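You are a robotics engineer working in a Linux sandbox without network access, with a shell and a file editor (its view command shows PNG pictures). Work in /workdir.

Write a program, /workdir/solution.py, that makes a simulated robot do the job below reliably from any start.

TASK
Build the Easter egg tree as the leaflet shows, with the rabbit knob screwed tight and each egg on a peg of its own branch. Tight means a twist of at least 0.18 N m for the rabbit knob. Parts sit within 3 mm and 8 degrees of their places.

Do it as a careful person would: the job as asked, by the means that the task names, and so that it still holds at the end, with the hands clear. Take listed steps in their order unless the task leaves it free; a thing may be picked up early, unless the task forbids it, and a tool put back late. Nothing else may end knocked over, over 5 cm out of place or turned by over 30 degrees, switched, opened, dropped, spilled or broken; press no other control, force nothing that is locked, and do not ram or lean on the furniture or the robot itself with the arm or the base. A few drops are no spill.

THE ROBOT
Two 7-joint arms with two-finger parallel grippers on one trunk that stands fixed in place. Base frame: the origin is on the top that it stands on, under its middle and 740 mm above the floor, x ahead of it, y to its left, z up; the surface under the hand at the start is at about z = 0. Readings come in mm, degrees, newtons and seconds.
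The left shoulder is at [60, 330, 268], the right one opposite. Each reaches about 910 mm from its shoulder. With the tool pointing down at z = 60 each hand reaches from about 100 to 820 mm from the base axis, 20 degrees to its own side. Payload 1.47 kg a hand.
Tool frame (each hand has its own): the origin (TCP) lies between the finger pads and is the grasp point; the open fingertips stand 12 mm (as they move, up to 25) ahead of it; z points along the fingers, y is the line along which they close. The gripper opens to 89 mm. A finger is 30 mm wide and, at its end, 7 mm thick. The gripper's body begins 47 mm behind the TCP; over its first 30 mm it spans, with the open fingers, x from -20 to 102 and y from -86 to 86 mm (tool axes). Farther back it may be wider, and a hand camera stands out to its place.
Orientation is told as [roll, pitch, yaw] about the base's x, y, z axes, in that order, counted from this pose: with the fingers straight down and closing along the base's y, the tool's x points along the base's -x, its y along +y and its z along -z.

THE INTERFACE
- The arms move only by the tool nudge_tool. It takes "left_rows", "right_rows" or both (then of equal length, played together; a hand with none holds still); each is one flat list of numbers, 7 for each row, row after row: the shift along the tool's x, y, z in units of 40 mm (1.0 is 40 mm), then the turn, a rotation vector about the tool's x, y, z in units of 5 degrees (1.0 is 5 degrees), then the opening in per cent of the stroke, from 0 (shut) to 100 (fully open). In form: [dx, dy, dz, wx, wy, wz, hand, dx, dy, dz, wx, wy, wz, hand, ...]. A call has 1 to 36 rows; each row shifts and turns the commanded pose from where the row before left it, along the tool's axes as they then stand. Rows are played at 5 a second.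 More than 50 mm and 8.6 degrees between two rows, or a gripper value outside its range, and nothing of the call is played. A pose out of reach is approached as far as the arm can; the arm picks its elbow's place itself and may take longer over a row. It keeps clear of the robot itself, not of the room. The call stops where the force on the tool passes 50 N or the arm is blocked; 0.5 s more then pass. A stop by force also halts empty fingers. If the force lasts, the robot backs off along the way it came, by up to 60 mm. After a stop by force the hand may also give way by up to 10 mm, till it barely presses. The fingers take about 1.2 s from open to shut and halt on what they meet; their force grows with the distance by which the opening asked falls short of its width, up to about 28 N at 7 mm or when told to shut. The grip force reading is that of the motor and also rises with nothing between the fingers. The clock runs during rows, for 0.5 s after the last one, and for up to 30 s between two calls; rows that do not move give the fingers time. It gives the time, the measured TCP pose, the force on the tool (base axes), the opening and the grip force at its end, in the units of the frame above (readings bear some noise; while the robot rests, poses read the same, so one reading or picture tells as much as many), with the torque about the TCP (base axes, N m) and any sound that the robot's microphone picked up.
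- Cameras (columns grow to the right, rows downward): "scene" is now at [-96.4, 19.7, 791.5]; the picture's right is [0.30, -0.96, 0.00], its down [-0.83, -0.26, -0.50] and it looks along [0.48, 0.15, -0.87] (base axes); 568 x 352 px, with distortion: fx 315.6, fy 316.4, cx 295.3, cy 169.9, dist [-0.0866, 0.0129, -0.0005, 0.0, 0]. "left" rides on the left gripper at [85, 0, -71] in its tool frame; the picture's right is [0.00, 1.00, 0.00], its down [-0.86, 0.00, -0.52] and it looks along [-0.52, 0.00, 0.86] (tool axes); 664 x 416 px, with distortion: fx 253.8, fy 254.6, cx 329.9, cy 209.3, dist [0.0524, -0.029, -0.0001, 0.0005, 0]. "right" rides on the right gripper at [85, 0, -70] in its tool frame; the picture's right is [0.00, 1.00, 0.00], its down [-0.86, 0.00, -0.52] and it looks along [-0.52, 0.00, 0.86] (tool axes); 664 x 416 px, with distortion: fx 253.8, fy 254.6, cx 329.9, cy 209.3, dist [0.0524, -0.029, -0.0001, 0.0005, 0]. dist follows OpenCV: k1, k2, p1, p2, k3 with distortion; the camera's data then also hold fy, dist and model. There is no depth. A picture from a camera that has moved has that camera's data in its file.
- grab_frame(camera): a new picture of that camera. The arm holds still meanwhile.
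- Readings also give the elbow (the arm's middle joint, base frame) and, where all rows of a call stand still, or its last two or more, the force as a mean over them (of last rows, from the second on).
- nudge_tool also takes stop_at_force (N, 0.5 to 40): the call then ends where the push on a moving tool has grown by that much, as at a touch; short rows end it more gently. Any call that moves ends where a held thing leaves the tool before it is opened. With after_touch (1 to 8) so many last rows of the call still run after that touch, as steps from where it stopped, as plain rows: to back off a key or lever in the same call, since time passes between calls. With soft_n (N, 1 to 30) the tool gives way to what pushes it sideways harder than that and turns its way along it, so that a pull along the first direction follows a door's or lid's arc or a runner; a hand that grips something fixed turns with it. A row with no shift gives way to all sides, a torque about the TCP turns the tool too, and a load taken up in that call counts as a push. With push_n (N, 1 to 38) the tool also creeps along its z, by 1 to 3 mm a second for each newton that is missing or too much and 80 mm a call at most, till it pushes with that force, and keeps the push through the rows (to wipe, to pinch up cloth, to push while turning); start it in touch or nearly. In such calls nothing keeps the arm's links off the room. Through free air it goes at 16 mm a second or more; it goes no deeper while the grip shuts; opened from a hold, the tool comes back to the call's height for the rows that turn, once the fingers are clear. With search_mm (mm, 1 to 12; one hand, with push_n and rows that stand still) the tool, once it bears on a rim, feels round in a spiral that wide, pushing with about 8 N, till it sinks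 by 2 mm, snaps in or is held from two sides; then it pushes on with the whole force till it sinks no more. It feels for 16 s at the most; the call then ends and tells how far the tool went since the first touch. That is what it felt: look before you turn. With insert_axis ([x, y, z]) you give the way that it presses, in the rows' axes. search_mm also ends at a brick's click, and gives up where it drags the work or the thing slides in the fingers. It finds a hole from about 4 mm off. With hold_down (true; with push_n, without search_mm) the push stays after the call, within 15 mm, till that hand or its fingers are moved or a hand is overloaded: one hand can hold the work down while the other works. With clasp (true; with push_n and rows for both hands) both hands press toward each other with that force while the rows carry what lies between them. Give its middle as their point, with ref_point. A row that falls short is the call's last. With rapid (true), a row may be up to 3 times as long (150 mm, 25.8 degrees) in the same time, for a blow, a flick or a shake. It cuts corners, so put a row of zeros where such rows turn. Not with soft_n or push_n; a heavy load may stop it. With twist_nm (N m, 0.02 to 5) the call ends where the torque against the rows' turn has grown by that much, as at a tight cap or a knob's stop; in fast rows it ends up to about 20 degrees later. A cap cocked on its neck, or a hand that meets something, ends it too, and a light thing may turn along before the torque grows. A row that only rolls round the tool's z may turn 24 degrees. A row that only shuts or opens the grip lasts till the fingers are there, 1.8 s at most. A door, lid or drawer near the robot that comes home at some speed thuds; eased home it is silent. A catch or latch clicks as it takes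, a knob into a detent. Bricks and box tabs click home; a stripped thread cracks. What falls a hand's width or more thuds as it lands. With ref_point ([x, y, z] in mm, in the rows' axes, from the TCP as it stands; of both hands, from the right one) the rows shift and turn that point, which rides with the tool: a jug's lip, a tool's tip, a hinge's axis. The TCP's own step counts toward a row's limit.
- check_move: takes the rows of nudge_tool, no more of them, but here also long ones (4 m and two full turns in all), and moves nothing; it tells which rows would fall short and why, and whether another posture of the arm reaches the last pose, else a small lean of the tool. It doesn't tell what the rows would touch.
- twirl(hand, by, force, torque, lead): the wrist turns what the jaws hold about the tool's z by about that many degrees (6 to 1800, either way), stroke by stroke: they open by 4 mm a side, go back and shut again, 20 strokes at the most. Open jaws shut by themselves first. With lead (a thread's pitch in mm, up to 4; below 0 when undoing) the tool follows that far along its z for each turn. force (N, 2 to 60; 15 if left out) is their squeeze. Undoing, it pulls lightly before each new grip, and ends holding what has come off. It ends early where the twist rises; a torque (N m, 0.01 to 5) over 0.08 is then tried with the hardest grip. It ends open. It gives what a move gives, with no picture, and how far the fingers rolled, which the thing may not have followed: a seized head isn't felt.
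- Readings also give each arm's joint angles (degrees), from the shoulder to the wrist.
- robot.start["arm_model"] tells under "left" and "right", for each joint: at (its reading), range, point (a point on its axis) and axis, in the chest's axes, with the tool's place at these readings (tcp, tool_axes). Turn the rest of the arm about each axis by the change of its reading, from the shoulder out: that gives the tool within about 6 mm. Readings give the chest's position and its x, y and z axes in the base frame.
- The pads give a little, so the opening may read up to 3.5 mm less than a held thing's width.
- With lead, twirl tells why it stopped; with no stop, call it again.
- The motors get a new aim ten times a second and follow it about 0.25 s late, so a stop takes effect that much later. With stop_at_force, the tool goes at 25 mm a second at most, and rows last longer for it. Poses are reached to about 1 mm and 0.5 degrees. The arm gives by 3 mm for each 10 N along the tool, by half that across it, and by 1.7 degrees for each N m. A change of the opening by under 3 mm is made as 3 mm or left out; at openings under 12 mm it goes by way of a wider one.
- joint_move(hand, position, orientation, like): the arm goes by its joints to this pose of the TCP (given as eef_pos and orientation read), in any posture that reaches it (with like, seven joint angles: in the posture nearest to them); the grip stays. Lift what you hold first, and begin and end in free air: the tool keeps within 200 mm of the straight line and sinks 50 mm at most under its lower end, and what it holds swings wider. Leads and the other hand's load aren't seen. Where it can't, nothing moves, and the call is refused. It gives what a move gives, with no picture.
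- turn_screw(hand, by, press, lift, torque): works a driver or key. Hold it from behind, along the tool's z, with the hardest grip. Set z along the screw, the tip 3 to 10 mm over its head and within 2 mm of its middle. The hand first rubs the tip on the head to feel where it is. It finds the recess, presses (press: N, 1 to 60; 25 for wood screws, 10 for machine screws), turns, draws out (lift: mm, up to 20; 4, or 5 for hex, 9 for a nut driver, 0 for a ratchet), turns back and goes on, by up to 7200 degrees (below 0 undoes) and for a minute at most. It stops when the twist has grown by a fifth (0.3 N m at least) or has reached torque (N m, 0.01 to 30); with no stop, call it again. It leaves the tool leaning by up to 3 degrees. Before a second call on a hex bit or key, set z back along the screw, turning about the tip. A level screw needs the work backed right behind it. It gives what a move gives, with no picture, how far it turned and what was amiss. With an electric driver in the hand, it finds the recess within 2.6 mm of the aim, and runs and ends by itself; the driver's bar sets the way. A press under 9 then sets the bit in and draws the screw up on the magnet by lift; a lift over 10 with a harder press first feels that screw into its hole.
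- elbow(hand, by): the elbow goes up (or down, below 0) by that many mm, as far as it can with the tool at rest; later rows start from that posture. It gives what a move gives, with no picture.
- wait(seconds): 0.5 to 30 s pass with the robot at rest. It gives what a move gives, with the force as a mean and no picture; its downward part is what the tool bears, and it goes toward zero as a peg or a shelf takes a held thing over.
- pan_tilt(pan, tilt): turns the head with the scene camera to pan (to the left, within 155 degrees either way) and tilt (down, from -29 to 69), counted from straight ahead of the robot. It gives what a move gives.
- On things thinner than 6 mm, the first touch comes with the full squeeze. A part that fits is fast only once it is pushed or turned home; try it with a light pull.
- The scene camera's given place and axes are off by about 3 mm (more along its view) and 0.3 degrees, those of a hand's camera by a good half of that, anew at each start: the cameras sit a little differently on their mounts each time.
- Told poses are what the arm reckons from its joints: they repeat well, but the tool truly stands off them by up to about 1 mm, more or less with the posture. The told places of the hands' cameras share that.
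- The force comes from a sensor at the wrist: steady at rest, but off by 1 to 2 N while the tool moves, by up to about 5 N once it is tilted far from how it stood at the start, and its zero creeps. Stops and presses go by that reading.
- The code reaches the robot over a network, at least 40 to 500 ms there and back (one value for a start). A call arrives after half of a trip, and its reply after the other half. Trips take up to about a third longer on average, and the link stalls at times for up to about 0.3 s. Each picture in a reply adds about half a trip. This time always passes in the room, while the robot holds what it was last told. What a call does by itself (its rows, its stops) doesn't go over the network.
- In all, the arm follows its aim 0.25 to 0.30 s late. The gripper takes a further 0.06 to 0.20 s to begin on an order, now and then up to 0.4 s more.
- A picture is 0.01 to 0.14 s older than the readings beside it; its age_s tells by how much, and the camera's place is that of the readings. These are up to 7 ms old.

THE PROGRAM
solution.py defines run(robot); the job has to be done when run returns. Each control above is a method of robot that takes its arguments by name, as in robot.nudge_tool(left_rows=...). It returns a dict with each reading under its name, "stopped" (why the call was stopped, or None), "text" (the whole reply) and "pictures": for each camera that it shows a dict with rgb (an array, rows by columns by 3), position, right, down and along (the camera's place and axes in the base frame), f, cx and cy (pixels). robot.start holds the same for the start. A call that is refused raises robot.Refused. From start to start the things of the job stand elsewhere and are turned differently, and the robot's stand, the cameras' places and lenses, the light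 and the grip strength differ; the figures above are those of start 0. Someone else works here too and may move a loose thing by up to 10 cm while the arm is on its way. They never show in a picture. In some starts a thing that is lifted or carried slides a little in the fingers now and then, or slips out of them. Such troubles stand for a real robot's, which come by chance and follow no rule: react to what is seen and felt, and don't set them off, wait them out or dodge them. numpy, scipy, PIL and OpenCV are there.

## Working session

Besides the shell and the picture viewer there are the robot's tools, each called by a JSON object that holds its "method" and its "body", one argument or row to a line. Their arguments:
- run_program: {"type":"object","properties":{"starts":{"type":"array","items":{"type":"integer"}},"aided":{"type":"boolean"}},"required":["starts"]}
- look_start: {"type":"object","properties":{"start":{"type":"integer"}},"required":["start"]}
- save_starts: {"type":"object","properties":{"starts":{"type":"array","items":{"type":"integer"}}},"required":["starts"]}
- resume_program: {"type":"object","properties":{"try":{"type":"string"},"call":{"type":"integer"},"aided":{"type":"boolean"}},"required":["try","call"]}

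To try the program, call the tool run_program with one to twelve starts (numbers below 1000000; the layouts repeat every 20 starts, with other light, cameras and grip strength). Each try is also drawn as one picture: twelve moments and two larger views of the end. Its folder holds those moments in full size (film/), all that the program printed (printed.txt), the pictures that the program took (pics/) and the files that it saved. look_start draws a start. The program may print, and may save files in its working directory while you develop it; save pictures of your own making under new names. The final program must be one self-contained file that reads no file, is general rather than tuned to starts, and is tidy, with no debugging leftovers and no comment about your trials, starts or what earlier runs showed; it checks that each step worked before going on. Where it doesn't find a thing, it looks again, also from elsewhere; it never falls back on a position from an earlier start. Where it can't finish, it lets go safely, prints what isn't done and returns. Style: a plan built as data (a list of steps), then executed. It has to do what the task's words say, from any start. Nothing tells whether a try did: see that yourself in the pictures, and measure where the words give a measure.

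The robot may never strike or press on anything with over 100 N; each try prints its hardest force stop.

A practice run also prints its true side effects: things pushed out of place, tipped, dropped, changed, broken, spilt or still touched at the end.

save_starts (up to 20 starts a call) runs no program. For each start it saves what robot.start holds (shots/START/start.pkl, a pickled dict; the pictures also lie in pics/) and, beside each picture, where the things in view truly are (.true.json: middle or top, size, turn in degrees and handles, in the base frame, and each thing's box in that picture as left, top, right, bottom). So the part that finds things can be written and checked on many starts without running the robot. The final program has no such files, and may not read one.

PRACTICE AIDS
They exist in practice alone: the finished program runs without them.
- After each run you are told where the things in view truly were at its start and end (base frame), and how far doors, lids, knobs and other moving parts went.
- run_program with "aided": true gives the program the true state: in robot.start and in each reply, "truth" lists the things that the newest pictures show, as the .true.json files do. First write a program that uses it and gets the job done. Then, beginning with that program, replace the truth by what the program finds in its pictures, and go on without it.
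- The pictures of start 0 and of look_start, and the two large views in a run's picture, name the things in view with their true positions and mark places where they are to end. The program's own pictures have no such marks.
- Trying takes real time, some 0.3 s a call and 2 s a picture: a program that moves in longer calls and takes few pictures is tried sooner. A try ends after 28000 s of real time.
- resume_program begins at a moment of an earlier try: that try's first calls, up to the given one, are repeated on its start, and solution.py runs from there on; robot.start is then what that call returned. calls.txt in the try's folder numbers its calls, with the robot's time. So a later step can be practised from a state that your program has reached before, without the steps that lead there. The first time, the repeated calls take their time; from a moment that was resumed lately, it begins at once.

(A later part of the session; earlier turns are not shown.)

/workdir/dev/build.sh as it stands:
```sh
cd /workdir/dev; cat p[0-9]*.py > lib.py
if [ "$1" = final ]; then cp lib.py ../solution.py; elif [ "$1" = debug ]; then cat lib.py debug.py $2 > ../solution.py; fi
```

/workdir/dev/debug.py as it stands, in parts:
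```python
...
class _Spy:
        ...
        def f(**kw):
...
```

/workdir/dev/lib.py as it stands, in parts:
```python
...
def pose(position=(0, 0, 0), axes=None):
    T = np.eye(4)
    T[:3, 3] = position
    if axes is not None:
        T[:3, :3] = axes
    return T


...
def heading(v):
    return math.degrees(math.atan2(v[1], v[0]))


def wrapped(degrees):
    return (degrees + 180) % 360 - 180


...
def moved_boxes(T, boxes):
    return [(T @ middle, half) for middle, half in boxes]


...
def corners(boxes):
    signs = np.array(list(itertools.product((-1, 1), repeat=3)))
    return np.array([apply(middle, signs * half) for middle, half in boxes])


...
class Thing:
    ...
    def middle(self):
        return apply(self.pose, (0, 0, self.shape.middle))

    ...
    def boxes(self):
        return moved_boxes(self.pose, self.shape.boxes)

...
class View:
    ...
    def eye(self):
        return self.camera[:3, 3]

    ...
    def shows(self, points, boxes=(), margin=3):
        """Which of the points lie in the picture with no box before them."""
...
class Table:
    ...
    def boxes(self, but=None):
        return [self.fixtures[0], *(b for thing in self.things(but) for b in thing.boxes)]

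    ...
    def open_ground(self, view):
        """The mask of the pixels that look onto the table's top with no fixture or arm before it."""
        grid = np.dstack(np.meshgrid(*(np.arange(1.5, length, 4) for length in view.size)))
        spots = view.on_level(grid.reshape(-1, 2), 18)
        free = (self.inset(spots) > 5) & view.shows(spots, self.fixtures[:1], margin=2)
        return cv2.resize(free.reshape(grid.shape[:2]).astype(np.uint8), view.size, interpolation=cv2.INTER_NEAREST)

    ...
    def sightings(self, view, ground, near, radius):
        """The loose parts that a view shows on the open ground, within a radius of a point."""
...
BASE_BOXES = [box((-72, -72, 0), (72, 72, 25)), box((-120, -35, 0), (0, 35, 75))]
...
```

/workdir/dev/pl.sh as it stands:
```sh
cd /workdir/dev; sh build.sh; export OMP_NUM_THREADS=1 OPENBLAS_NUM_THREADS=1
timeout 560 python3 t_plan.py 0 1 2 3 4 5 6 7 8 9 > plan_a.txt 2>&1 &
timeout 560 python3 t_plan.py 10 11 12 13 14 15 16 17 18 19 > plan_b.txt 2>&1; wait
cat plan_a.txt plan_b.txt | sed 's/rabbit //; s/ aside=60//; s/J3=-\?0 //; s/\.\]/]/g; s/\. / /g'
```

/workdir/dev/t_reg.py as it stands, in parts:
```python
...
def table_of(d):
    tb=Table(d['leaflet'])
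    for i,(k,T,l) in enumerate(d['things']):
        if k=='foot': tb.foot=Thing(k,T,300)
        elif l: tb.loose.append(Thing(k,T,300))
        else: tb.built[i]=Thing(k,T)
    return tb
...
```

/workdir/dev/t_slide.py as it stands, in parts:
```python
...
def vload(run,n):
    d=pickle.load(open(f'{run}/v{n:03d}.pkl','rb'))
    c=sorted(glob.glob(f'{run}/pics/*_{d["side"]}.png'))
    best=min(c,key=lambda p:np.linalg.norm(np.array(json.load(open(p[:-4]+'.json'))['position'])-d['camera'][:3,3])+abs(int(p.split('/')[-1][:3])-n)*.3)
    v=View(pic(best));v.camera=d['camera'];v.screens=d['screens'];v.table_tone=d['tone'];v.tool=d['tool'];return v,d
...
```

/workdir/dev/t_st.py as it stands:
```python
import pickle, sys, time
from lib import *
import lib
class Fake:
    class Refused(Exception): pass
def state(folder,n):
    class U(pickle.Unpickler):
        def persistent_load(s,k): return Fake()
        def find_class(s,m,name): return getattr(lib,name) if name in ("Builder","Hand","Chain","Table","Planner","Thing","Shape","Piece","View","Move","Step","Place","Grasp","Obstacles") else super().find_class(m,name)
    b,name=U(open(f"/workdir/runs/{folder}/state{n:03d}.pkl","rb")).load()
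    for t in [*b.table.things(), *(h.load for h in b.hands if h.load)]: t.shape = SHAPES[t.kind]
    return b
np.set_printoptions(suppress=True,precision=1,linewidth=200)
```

```bash
cd /workdir/dev; export OMP_NUM_THREADS=1 OPENBLAS_NUM_THREADS=1; time timeout 570 python3 t_reg.py 026,027 reg3.txt; grep -v " ok " reg3.txt | grep -v " MISS " | head -60
```

```text
1289 [(('bead', 'EXTRA'), 2), (('bead', 'MISS'), 4), (('bead', 'NEARMISS'), 6), (('bead', 'WRONG'), 2), (('bead', 'ok'), 340), (('branch', 'EXTRA'), 4), (('branch', 'MISS'), 37), (('branch', 'NEARMISS'), 5), (('branch', 'WRONG'), 1), (('branch', 'ok'), 358), (('egg', 'EXTRA'), 1), (('egg', 'MISS'), 61), (('egg', 'NEARMISS'), 9), (('egg', 'WRONG'), 1), (('egg', 'ok'), 2653), (('knob', 'DIFFERS'), 4), (('knob', 'EXTRA'), 28), (('knob', 'MISS'), 22), (('knob', 'NEARMISS'), 6), (('knob', 'ok'), 286)]
026_start32:41 r bead NEARMISS 224
026_start32:46 s rabbit knob EXTRA [  66. -754.   16.] up=False 1499
026_start32:163 r rabbit knob EXTRA [ 287. -420.   16.] up=False 220
026_start32:170 r rabbit knob NEARMISS 232
026_start32:295 l rabbit knob EXTRA [ 543. -276.   16.] up=False 760
026_start33:113 r rabbit knob EXTRA [ 270. -608.   16.] up=False 1604
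026_start35:74 l long branch NEARMISS 310
026_start35:185 l rabbit knob EXTRA [546. 251.  16.] up=False 288
026_start37:9 l longest branch NEARMISS 313
026_start38:188 r rabbit knob EXTRA [358. 215.  14.] up=True 133
026_start38:188 r rabbit knob NEARMISS 176
026_start42:247 l pink egg NEARMISS 189
027_start43:225 l pink egg NEARMISS 181
027_start44:134 r rabbit knob NEARMISS 204
027_start45:26 l bead NEARMISS 232
027_start45:31 s rabbit knob EXTRA [ 454. -157.   16.] up=False 1168
027_start45:47 l bead WRONG up=True e=10 458
027_start45:47 l pink egg NEARMISS 307
027_start45:47 l bead NEARMISS 233
027_start45:48 l bead WRONG up=True e=10 477
027_start45:48 l pink egg NEARMISS 307
027_start45:52 s rabbit knob EXTRA [ 454. -157.   16.] up=False 1168
027_start45:116 r rabbit knob EXTRA [ 446. -155.   16.] up=False 826
027_start45:152 l rabbit knob EXTRA [ 453. -151.   16.] up=False 651
027_start45:195 s rabbit knob EXTRA [ 454. -157.   16.] up=False 1168
027_start45:199 l pink egg NEARMISS 127
027_start45:199 l bead NEARMISS 181
027_start45:200 l pink egg NEARMISS 127
027_start45:214 l bead NEARMISS 182
027_start45:245 l shortest branch WRONG up=False e=3 188
027_start45:249 s bead EXTRA [282. -57.  17.] up=True 941
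027_start45:260 r rabbit knob EXTRA [ 281. -625.   14.] up=True 1225
027_start45:320 l rabbit knob NEARMISS 236
027_start45:325 s shortest branch EXTRA [438. 318.   7.] up=True 1268
027_start45:329 l purple egg NEARMISS 220
027_start45:330 l purple egg NEARMISS 220
027_start45:334 s shortest branch EXTRA [438. 318.   7.] up=True 1268
027_start45:343 s shortest branch EXTRA [438. 318.   7.] up=True 1268
027_start45:347 l rabbit knob NEARMISS 240
027_start45:352 s shortest branch EXTRA [438. 318.   7.] up=True 1268
027_start45:352 s rabbit knob EXTRA [ 454. -157.   16.] up=False 1169
027_start45:357 r rabbit knob EXTRA [ 452. -157.   16.] up=False 415
027_start45:363 r rabbit knob EXTRA [ 452. -157.   16.] up=False 533
027_start45:366 l pink egg WRONG up=True e=22 1365
027_start45:369 r rabbit knob EXTRA [ 452. -156.   16.] up=False 715
027_start45:375 r rabbit knob EXTRA [ 187. -620.   14.] up=True 1254
027_start45:379 r rabbit knob NEARMISS 202
027_start45:389 r rabbit knob EXTRA [ 452. -157.   16.] up=False 467
027_start45:395 r rabbit knob EXTRA [ 452. -157.   16.] up=False 453
027_start45:401 r rabbit knob EXTRA [ 451. -156.   16.] up=False 864
027_start45:410 l rabbit knob EXTRA [ 449. -153.   16.] up=False 1055
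027_start46:4 s rabbit knob EXTRA [376. 552.  16.] up=False 1421
027_start46:23 l longest branch NEARMISS 309
027_start46:23 l shortest branch NEARMISS 395
027_start46:24 l shortest branch NEARMISS 387
027_start48:97 l bead NEARMISS 221
027_start48:156 r rabbit knob EXTRA [ 481. -117.   14.] up=True 702
027_start48:173 s rabbit knob EXTRA [ 496. -107.   16.] up=False 1207
027_start48:178 r rabbit knob DIFFERS up=True 448
027_start48:184 r rabbit knob DIFFERS up=True 538
real	5m51.913s
user	10m51.235s
sys	0m36.143s
```

```bash
cd /workdir/dev; grep -v " ok " reg3.txt | grep -v " MISS " | tail -n +61; cat pv.py; python3 pv.py 026_start32 163 170; cp /workdir/pics/z.png /workdir/pics/z1.png; python3 pv.py 026_start38 188; cp /workdir/pics/z.png /workdir/pics/z2.png
```

```text
027_start48:418 l rabbit knob DIFFERS up=True 403
027_start48:429 r rabbit knob EXTRA [ 59. -12.  16.] up=False 1162
027_start48:485 r rabbit knob EXTRA [ 241. -460.   16.] up=False 917
027_start48:568 l rabbit knob DIFFERS up=True 403
027_start49:414 s purple egg EXTRA [ 159. -326.   22.] up=True 963
027_start50:17 l rabbit knob EXTRA [183.  76.  16.] up=False 215
027_start50:41 l rabbit knob EXTRA [185.  72.  16.] up=False 220
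027_start50:304 r bead EXTRA [ 311. -608.   16.] up=False 662
027_start51:325 l yellow egg NEARMISS 187
"""view(run, n): the View that the program had at its call n, with the table it knew"""
from t_st import *
import glob, json, re
from PIL import Image
def pic(path):
    d=json.load(open(path[:-4]+'.json'));d['rgb']=np.array(Image.open(path).convert('RGB'));return d
def pictures(run):
    d=glob.glob('/workdir/runs/'+run+'*')[0]
    ns=[int(m[1]) for m in re.finditer(r'#(\d+) picture',open(d+'/log.txt').read())]
    ps=[p for p in sorted(glob.glob(d+'/pics/*.png'),key=lambda p:int(p.split('/')[-1].split('_')[0])) if not p.split('/')[-1].startswith('000')]
    return d,dict(zip(ns,ps))
def view(run,n):
    d,ps=pictures(run);s=pickle.load(open(f'{d}/v{n:03d}.pkl','rb'));v=View(pic(ps[n]))
    v.camera,v.screens,v.table_tone=s['camera'],s['screens'],s['tone']
    tb=Table(s['leaflet']);t=s['table']
    if t['foot']: tb.foot=Thing('foot',*t['foot'])
    tb.built={Place(*p):Thing(p[0],T) for p,T in t['built']};tb.loose=[Thing(*x) for x in t['loose']];tb.ghosts=[Thing(*x) for x in t['ghosts']]
    return v,tb,s
COL={'table':(90,60,40),'white':(255,255,255),'wood':(255,150,0),'green':(0,200,0),'pink':(255,100,160),'blue':(0,120,255),'yellow':(255,255,0),'purple':(160,0,255)}
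def tones(v): return sum(v.tone(k)[...,None]*np.array(c) for k,c in COL.items()).clip(0,255).astype(np.uint8)
def show(run,*ns):
    rows=[]
    for n in ns:
        v,tb,s=view(run,n);a=np.hstack([(255*(v.rgb/255)**.8).astype(np.uint8),tones(v)]);rows.append(np.pad(a,((0,0),(0,1328-a.shape[1]),(0,0))));print(n,s['side'],v.table_tone*100)
    Image.fromarray(np.vstack(rows)).save('/workdir/pics/z.png')
if __name__=='__main__': show(sys.argv[1],*map(int,sys.argv[2:]))
163 right [ 17.6 -16.3]
170 right [ 17.6 -16.3]
188 right [ 16.1 -15.4]
```

View /workdir/pics/z1.png

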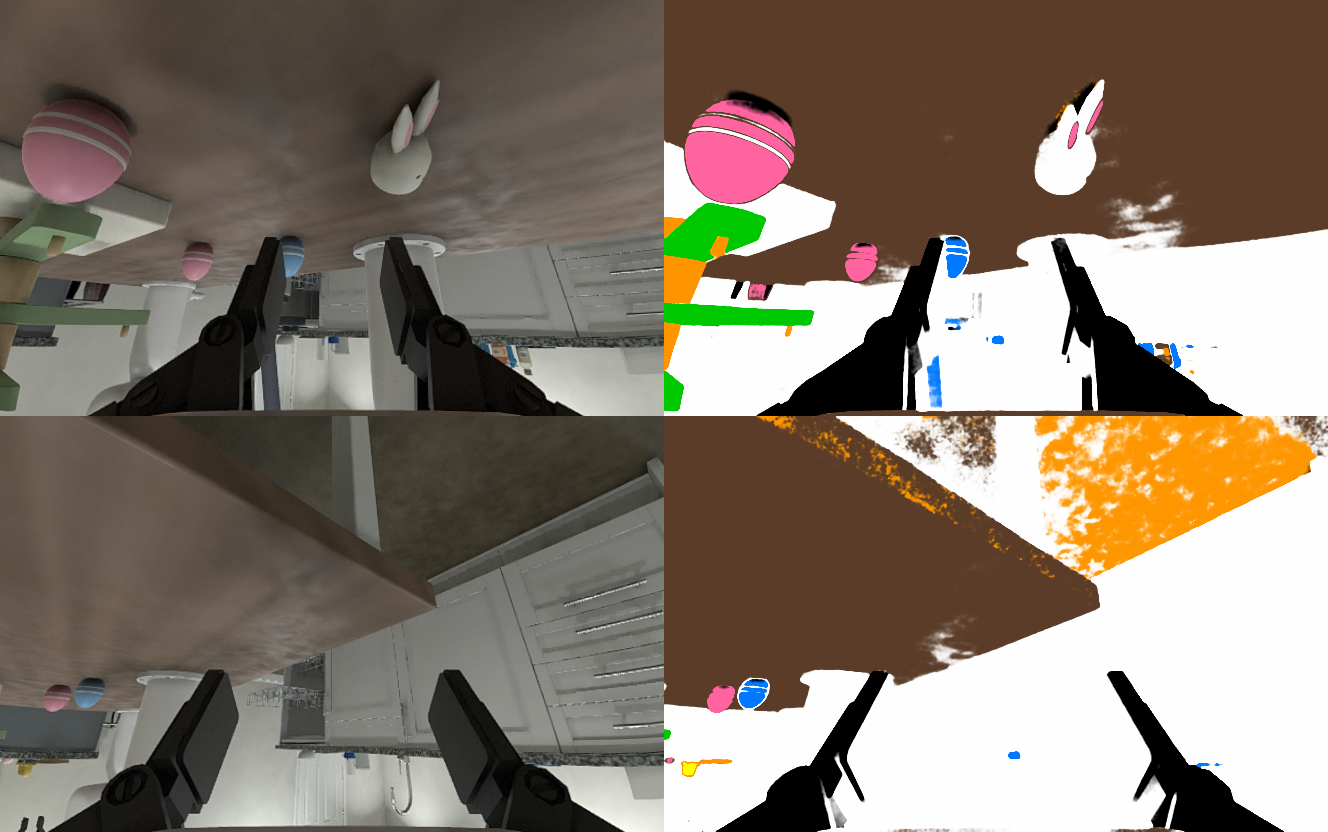

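View /workdir/pics/z2.png

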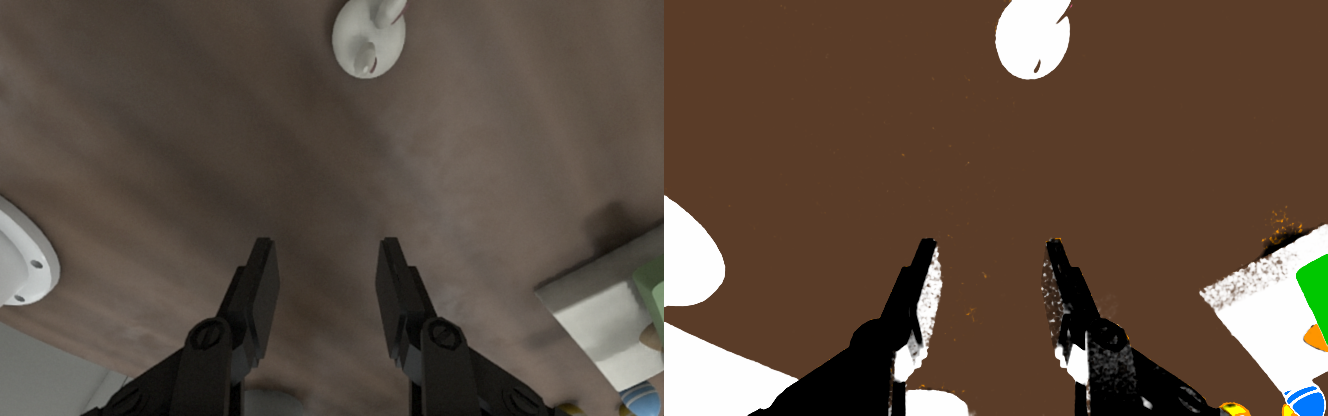

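```bash
cd /workdir/dev; grep -n "knob" /workdir/runs/026_start32/log.txt | grep -v "seen" | cut -c1-220 | head -30; echo; grep -n "knob" /workdir/runs/026_start38/log.txt | grep -v "seen" | cut -c1-220 | head -30
```

```text
337: PICK #152 t=418 rabbit knob [ 304. -385.   16.] right c=5.9 off=-18 lean=-55 roll=-20>-45 J3=-26 aside=60 to [338. 160.  30.]
357:Setback in step 'screw on rabbit knob': the rabbit knob slipped out of the right hand
360: C #163 rabbit knob none colour 0.00 contrast 0.00 share 0.00 dz 0.0
369: PICK #167 t=459 rabbit knob [  66. -754.   16.] right c=6.7 off=-18 lean=-55 roll=37>76 J3=-0 aside=60 to [195. 156.  30.]
378: C #171 rabbit knob none colour 0.00 contrast 0.00 share 0.00 dz 0.0
387: PICK #175 t=480 rabbit knob [ 287. -420.   16.] right c=6.0 off=-18 lean=-55 roll=-9>5 J3=-26 aside=60 to [225. 123.  30.]
414: PICK #189 t=522 rabbit knob [230. 141.  14.] right c=2.5 off=0 lean=-0 roll=-25>-34 J3=-0 aside=60 to [ 390. -128.  228.]
526: C #243 rabbit knob s=0.84 n=58 k=1 colour 1.00 contrast 0.80 share 1.00 dz -0.1
527:Done: screw on rabbit knob

325: PICK #146 t=373 rabbit knob [ 441. -381.   16.] right c=4.7 off=19 lean=90 roll=-72>-62 J3=-0 aside=60 to [268.  65.  35.]
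354: PICK #161 t=415 rabbit knob [280.  65.  16.] right c=4.7 off=-18 lean=-55 roll=117>116 J3=0 aside=60 to [298. 165.  30.]
383: PICK #176 t=453 rabbit knob [280. 165.  14.] right c=2.5 off=0 lean=-0 roll=-21>-32 J3=-0 aside=60 to [ 407. -120.  228.]
400:Setback in step 'screw on rabbit knob': the fingers did not close on the rabbit knob
407: C #188 rabbit knob none colour 0.00 contrast 0.00 share 0.00 dz 0.0
417: PICK #193 t=491 rabbit knob [358. 215.  14.] right c=3.5 off=0 lean=-0 roll=134>133 J3=-0 aside=60 to [ 407. -120.  228.]
523: C #245 rabbit knob s=0.82 n=60 k=1 colour 1.00 contrast 0.81 share 1.00 dz 0.2
524:Done: screw on rabbit knob
```

```bash
cd /workdir/dev; cat > t_dir.py <<'EOF'
from t_reg import *
import lib
def one(f):
    run=f.rsplit('/',1)[0];n=int(f.split('/')[-1][1:4]);v,d=vload(run,n)
    ks=[T for k,T,l in d['things'] if l and k=='rabbit knob' and T[2,2]<.5]
    if d['load'] or not ks: return []
    tb=table_of(d);k=next(t for t in tb.loose if t.kind=='rabbit knob')
    dist=np.sum((v.eye-k.middle)**2)/v.eye[2]
    if dist>700 or v.shows(corners(k.boxes).reshape(-1,3),tb.boxes(but=k)).mean()<.7: return []
    tb.loose=[t for t in tb.loose if t is not k]
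    v.screens=v.screens+[b for y in (330,-330) for b in moved_boxes(pose((60,y,0)),BASE_BOXES)]
    found=[x for x in tb.sightings(v,tb.open_ground(v),k.middle,60) if x.kind=='rabbit knob']
    return [(run[-11:],n,tuple(x.middle[:2].round()),round(heading(x.pose[:3,2])) if not x.upright else 'UP',round(heading(k.pose[:3,2])),round(dist)) for x in found]
if __name__=='__main__':
    fs=sorted(f for p in sys.argv[1].split(',') for f in glob.glob(f'/workdir/runs/{p}*/v*.pkl'))
    with mp.Pool(2) as p: R=[r for rs in p.map(one,fs,8) for r in rs]
    bad=[r for r in R if r[3]=='UP' or abs(wrapped(r[3]-r[4]))>40]
    print(len(R),len(bad))
    for r in bad: print(*r)
EOF
export OMP_NUM_THREADS=1 OPENBLAS_NUM_THREADS=1; time timeout 570 python3 t_dir.py 020,021,023,026,027,030
```

```text
138 13
/020_start0 80 (np.float64(223.0), np.float64(109.0)) 168 -87 632
021_start24 83 (np.float64(357.0), np.float64(-166.0)) UP -91 443
027_start45 215 (np.float64(442.0), np.float64(-157.0)) 29 -155 347
027_start45 329 (np.float64(447.0), np.float64(-159.0)) -163 24 184
027_start45 415 (np.float64(452.0), np.float64(-157.0)) -154 49 207
027_start45 416 (np.float64(452.0), np.float64(-157.0)) -154 29 209
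027_start45 424 (np.float64(452.0), np.float64(-157.0)) -154 27 178
027_start45 439 (np.float64(429.0), np.float64(-104.0)) -122 60 226
027_start48 178 (np.float64(480.0), np.float64(-109.0)) UP 176 445
027_start48 184 (np.float64(480.0), np.float64(-110.0)) UP -179 527
027_start48 418 (np.float64(478.0), np.float64(-111.0)) UP 26 399
027_start48 568 (np.float64(478.0), np.float64(-112.0)) UP 33 399
027_start50 50 (np.float64(204.0), np.float64(56.0)) 46 -82 699
real	0m48.721s
user	1m28.989s
sys	0m6.220s
```

```bash
cd /workdir/dev; sh pl.sh | cut -c1-200 | grep -i -E "fail|none|no |error|Traceback|start|total" | head -40; python3 t_unused.py; sh build.sh debug; tail -3 ../solution.py
```

```text
start 0 11 s
start 1 10 s
start 2 22 s
start 3 10 s
start 4 6 s
start 5 10 s
start 6 8 s
start 7 8 s
start 8 11 s
start 9 12 s
start 10 12 s
start 11 9 s
start 12 12 s
start 13 7 s
purple egg: none
start 14 14 s
start 15 10 s
start 16 11 s
start 17 8 s
start 18 14 s
start 19 11 s
long identify 28
undefined top kind
undefined top colour
unknown attrs set()
            lines = open("log.txt").read().split("\n")
            print("\n".join(l[:200] for l in lines if l and not l.startswith((" ", "Done", "* "))))
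            print(sum(l.startswith("Done") for l in lines), "steps done; t=%.0f cpu=%.0f" % (DBG["t"], time.process_time() - t0))
```

```bash
cd /workdir/dev; grep -A14 "^start 13" plan_b.txt | cut -c1-170 | head -5; grep -B16 -A2 "purple egg: none" plan_b.txt | cut -c1-170; cat t_plan.py
```

```text
start 13 7 s
  SHIFT rabbit knob [  52. -204.] -> [ 164. -119.] l c=7.8 off=12 lean=35 roll=-83>32 J3=0 aside=60 1.9s
purple egg: none
start 14 14 s
  SHIFT early rabbit knob [411. 247.] -> [ 367. -113.] r c=8.6 off=12 lean=35 roll=-47>-50 J3=0 aside=60 2.8s
start 10 12 s
  SHIFT early rabbit knob [183.  78.] -> [475. 457.] l c=6.4 off=-18 lean=-55 roll=-26>-92 J3=0 aside=60 2.2s
start 11 9 s
  SHIFT foot [228. 157.] -47 room 59 -> [264. 136.] 109 room 121 r c=0.5 off=0 lean=-0 roll=62>43 J3=0 aside=60
  SHIFT rabbit knob [ 313. -312.] -> [392. 303.] r c=6.0 off=-18 lean=-55 roll=6>73 J3=0 aside=60 2.2s
start 12 12 s
  SHIFT early rabbit knob [300.   0.] -> [250. 298.] r c=6.8 off=-18 lean=-55 roll=-52>2 J3=0 aside=60 2.3s
  SHIFT early purple egg [ 499. -114.] -> [205.  40.] r c=1.5 off=0 lean=-0 roll=14>6 J3=-0 aside=60 1.7s
start 13 7 s
  SHIFT rabbit knob [  52. -204.] -> [ 164. -119.] l c=7.8 off=12 lean=35 roll=-83>32 J3=0 aside=60 1.9s
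purple egg: none
start 14 14 s
  SHIFT early rabbit knob [411. 247.] -> [ 367. -113.] r c=8.6 off=12 lean=35 roll=-47>-50 J3=0 aside=60 2.8s
from t_det2 import *
class Fake:
    class Refused(Exception): pass
    def __init__(s,st): s.start=st
KNOB={}
def world(i):
    st=pickle.load(open(f'../shots/{i}/start.pkl','rb'));V=views_of(st)
    tb=Table(find_leaflet(V.values()))
    for v in V.values(): tb.observe(v)
    knob=[t for t in tb.loose if t.kind=='rabbit knob' and not t.upright]
    tb.loose=[];tb.foot=None
    for t in truth_of(i):
        k=kind_of(t['name']);T=spun(t['yaw'],(*t['centre'][:2],0))
        if k=='foot': tb.foot=Thing(k,T)
        elif k=='rabbit knob':
            if not knob: knob=[Thing(k,lying(SHAPES[k],(*t['centre'][:2],0),t['yaw']))]
        else: tb.loose.append(Thing(k,T))
    if not knob: knob=[Thing('rabbit knob',lying(SHAPES['rabbit knob'],{15:(490,171,0),9:(215,-395,0)}.get(i,(300,0,0)),0))]
    tb.loose+=knob
    r=Fake(st);return tb,[Hand(r,'left'),Hand(r,'right')]
def desc(m): return f"{m.hand.side[0]} c={m.cost:.1f} off={m.grasp[0,3]:.0f} lean={lean_of(m.grasp):.0f} roll={m.hand.chain.polar(m.pick)[3]:.0f}>{m.hand.chain.polar(m.place)[3]:.0f} J3={m.posture[2]:.0f} aside={m.aside}"
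def run(i,verbose=True,jitter=None):
    tb,hands=world(i);P=Planner(tb,hands);out=[];B=Builder.__new__(Builder);B.table,B.planner,B.plan,B.hands=tb,P,PLAN,hands;t0=time.time()
    if jitter: jitter(tb)
    m=P.foot_move()
    if m:
        T=m.place@inverse(m.grasp);out.append(f'  SHIFT foot {tb.foot.pose[:2,3].round()} {heading(tb.foot.pose[:3,0]):.0f} room {P.site_room(tb.foot.pose):.0f} -> {T[:2,3].round()} {heading(T[:3,0]):.0f} room {P.site_room(T):.0f} {desc(m)}');tb.move_tree(Thing('foot',T))
    for rep in range(6):
        t=time.time();m=next(filter(None,map(P.shift_move,P.in_the_way(B.open_places()))),None)
        if not m: break
        out.append(f'  SHIFT early {m.thing.kind} {m.thing.middle[:2].round()} -> {m.place[:2,3].round()} {desc(m)} {time.time()-t:.1f}s');m.thing.pose=m.place@inverse(m.grasp)
    for place in [s.place for s in PLAN if s.place]:
        k,T,rise=place.kind,tb.target(place),tip_height(place)+HOVER
        for rep in range(4):
            t=time.time()
            c=[x for x in tb.loose if x.kind==k]
            if not c: out.append(f'{k}: none');break
            ms=[m for m in (P.best_move(x,fitting_grasps(k),[T],rise) for x in c if x.upright) if m]
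            if ms:
                m=min(ms,key=lambda m:m.cost);tb.loose.remove(m.thing);out.append(f'{k}: {desc(m)} {time.time()-t:.1f}s'+' SLOW'*(time.time()-t>8));break
            m=next(filter(None,(P.shift_move(x,T,rise) for x in c)),None)
            if not m: out.append(f'{k}: FAIL {[x.middle.round() for x in c]} {time.time()-t:.1f}s');tb.loose.remove(c[0]);break
            out.append(f'  SHIFT {k} {m.thing.middle[:2].round()} -> {m.place[:2,3].round()} {desc(m)} {time.time()-t:.1f}s');m.thing.pose=m.place@inverse(m.grasp)
        tb.built[place]=Thing(k,T)
    print('start',i,round(time.time()-t0),'s');print('\n'.join(o for o in out if verbose or 'SHIFT' in o or 'FAIL' in o or 'none' in o or 'SLOW' in o or float(o.split('c=')[1].split()[0])>10),flush=True)
if __name__=='__main__':
    for i in map(int,[a for a in sys.argv[1:] if a!='-v'] or range(20)): run(i,'-v' in sys.argv)
```

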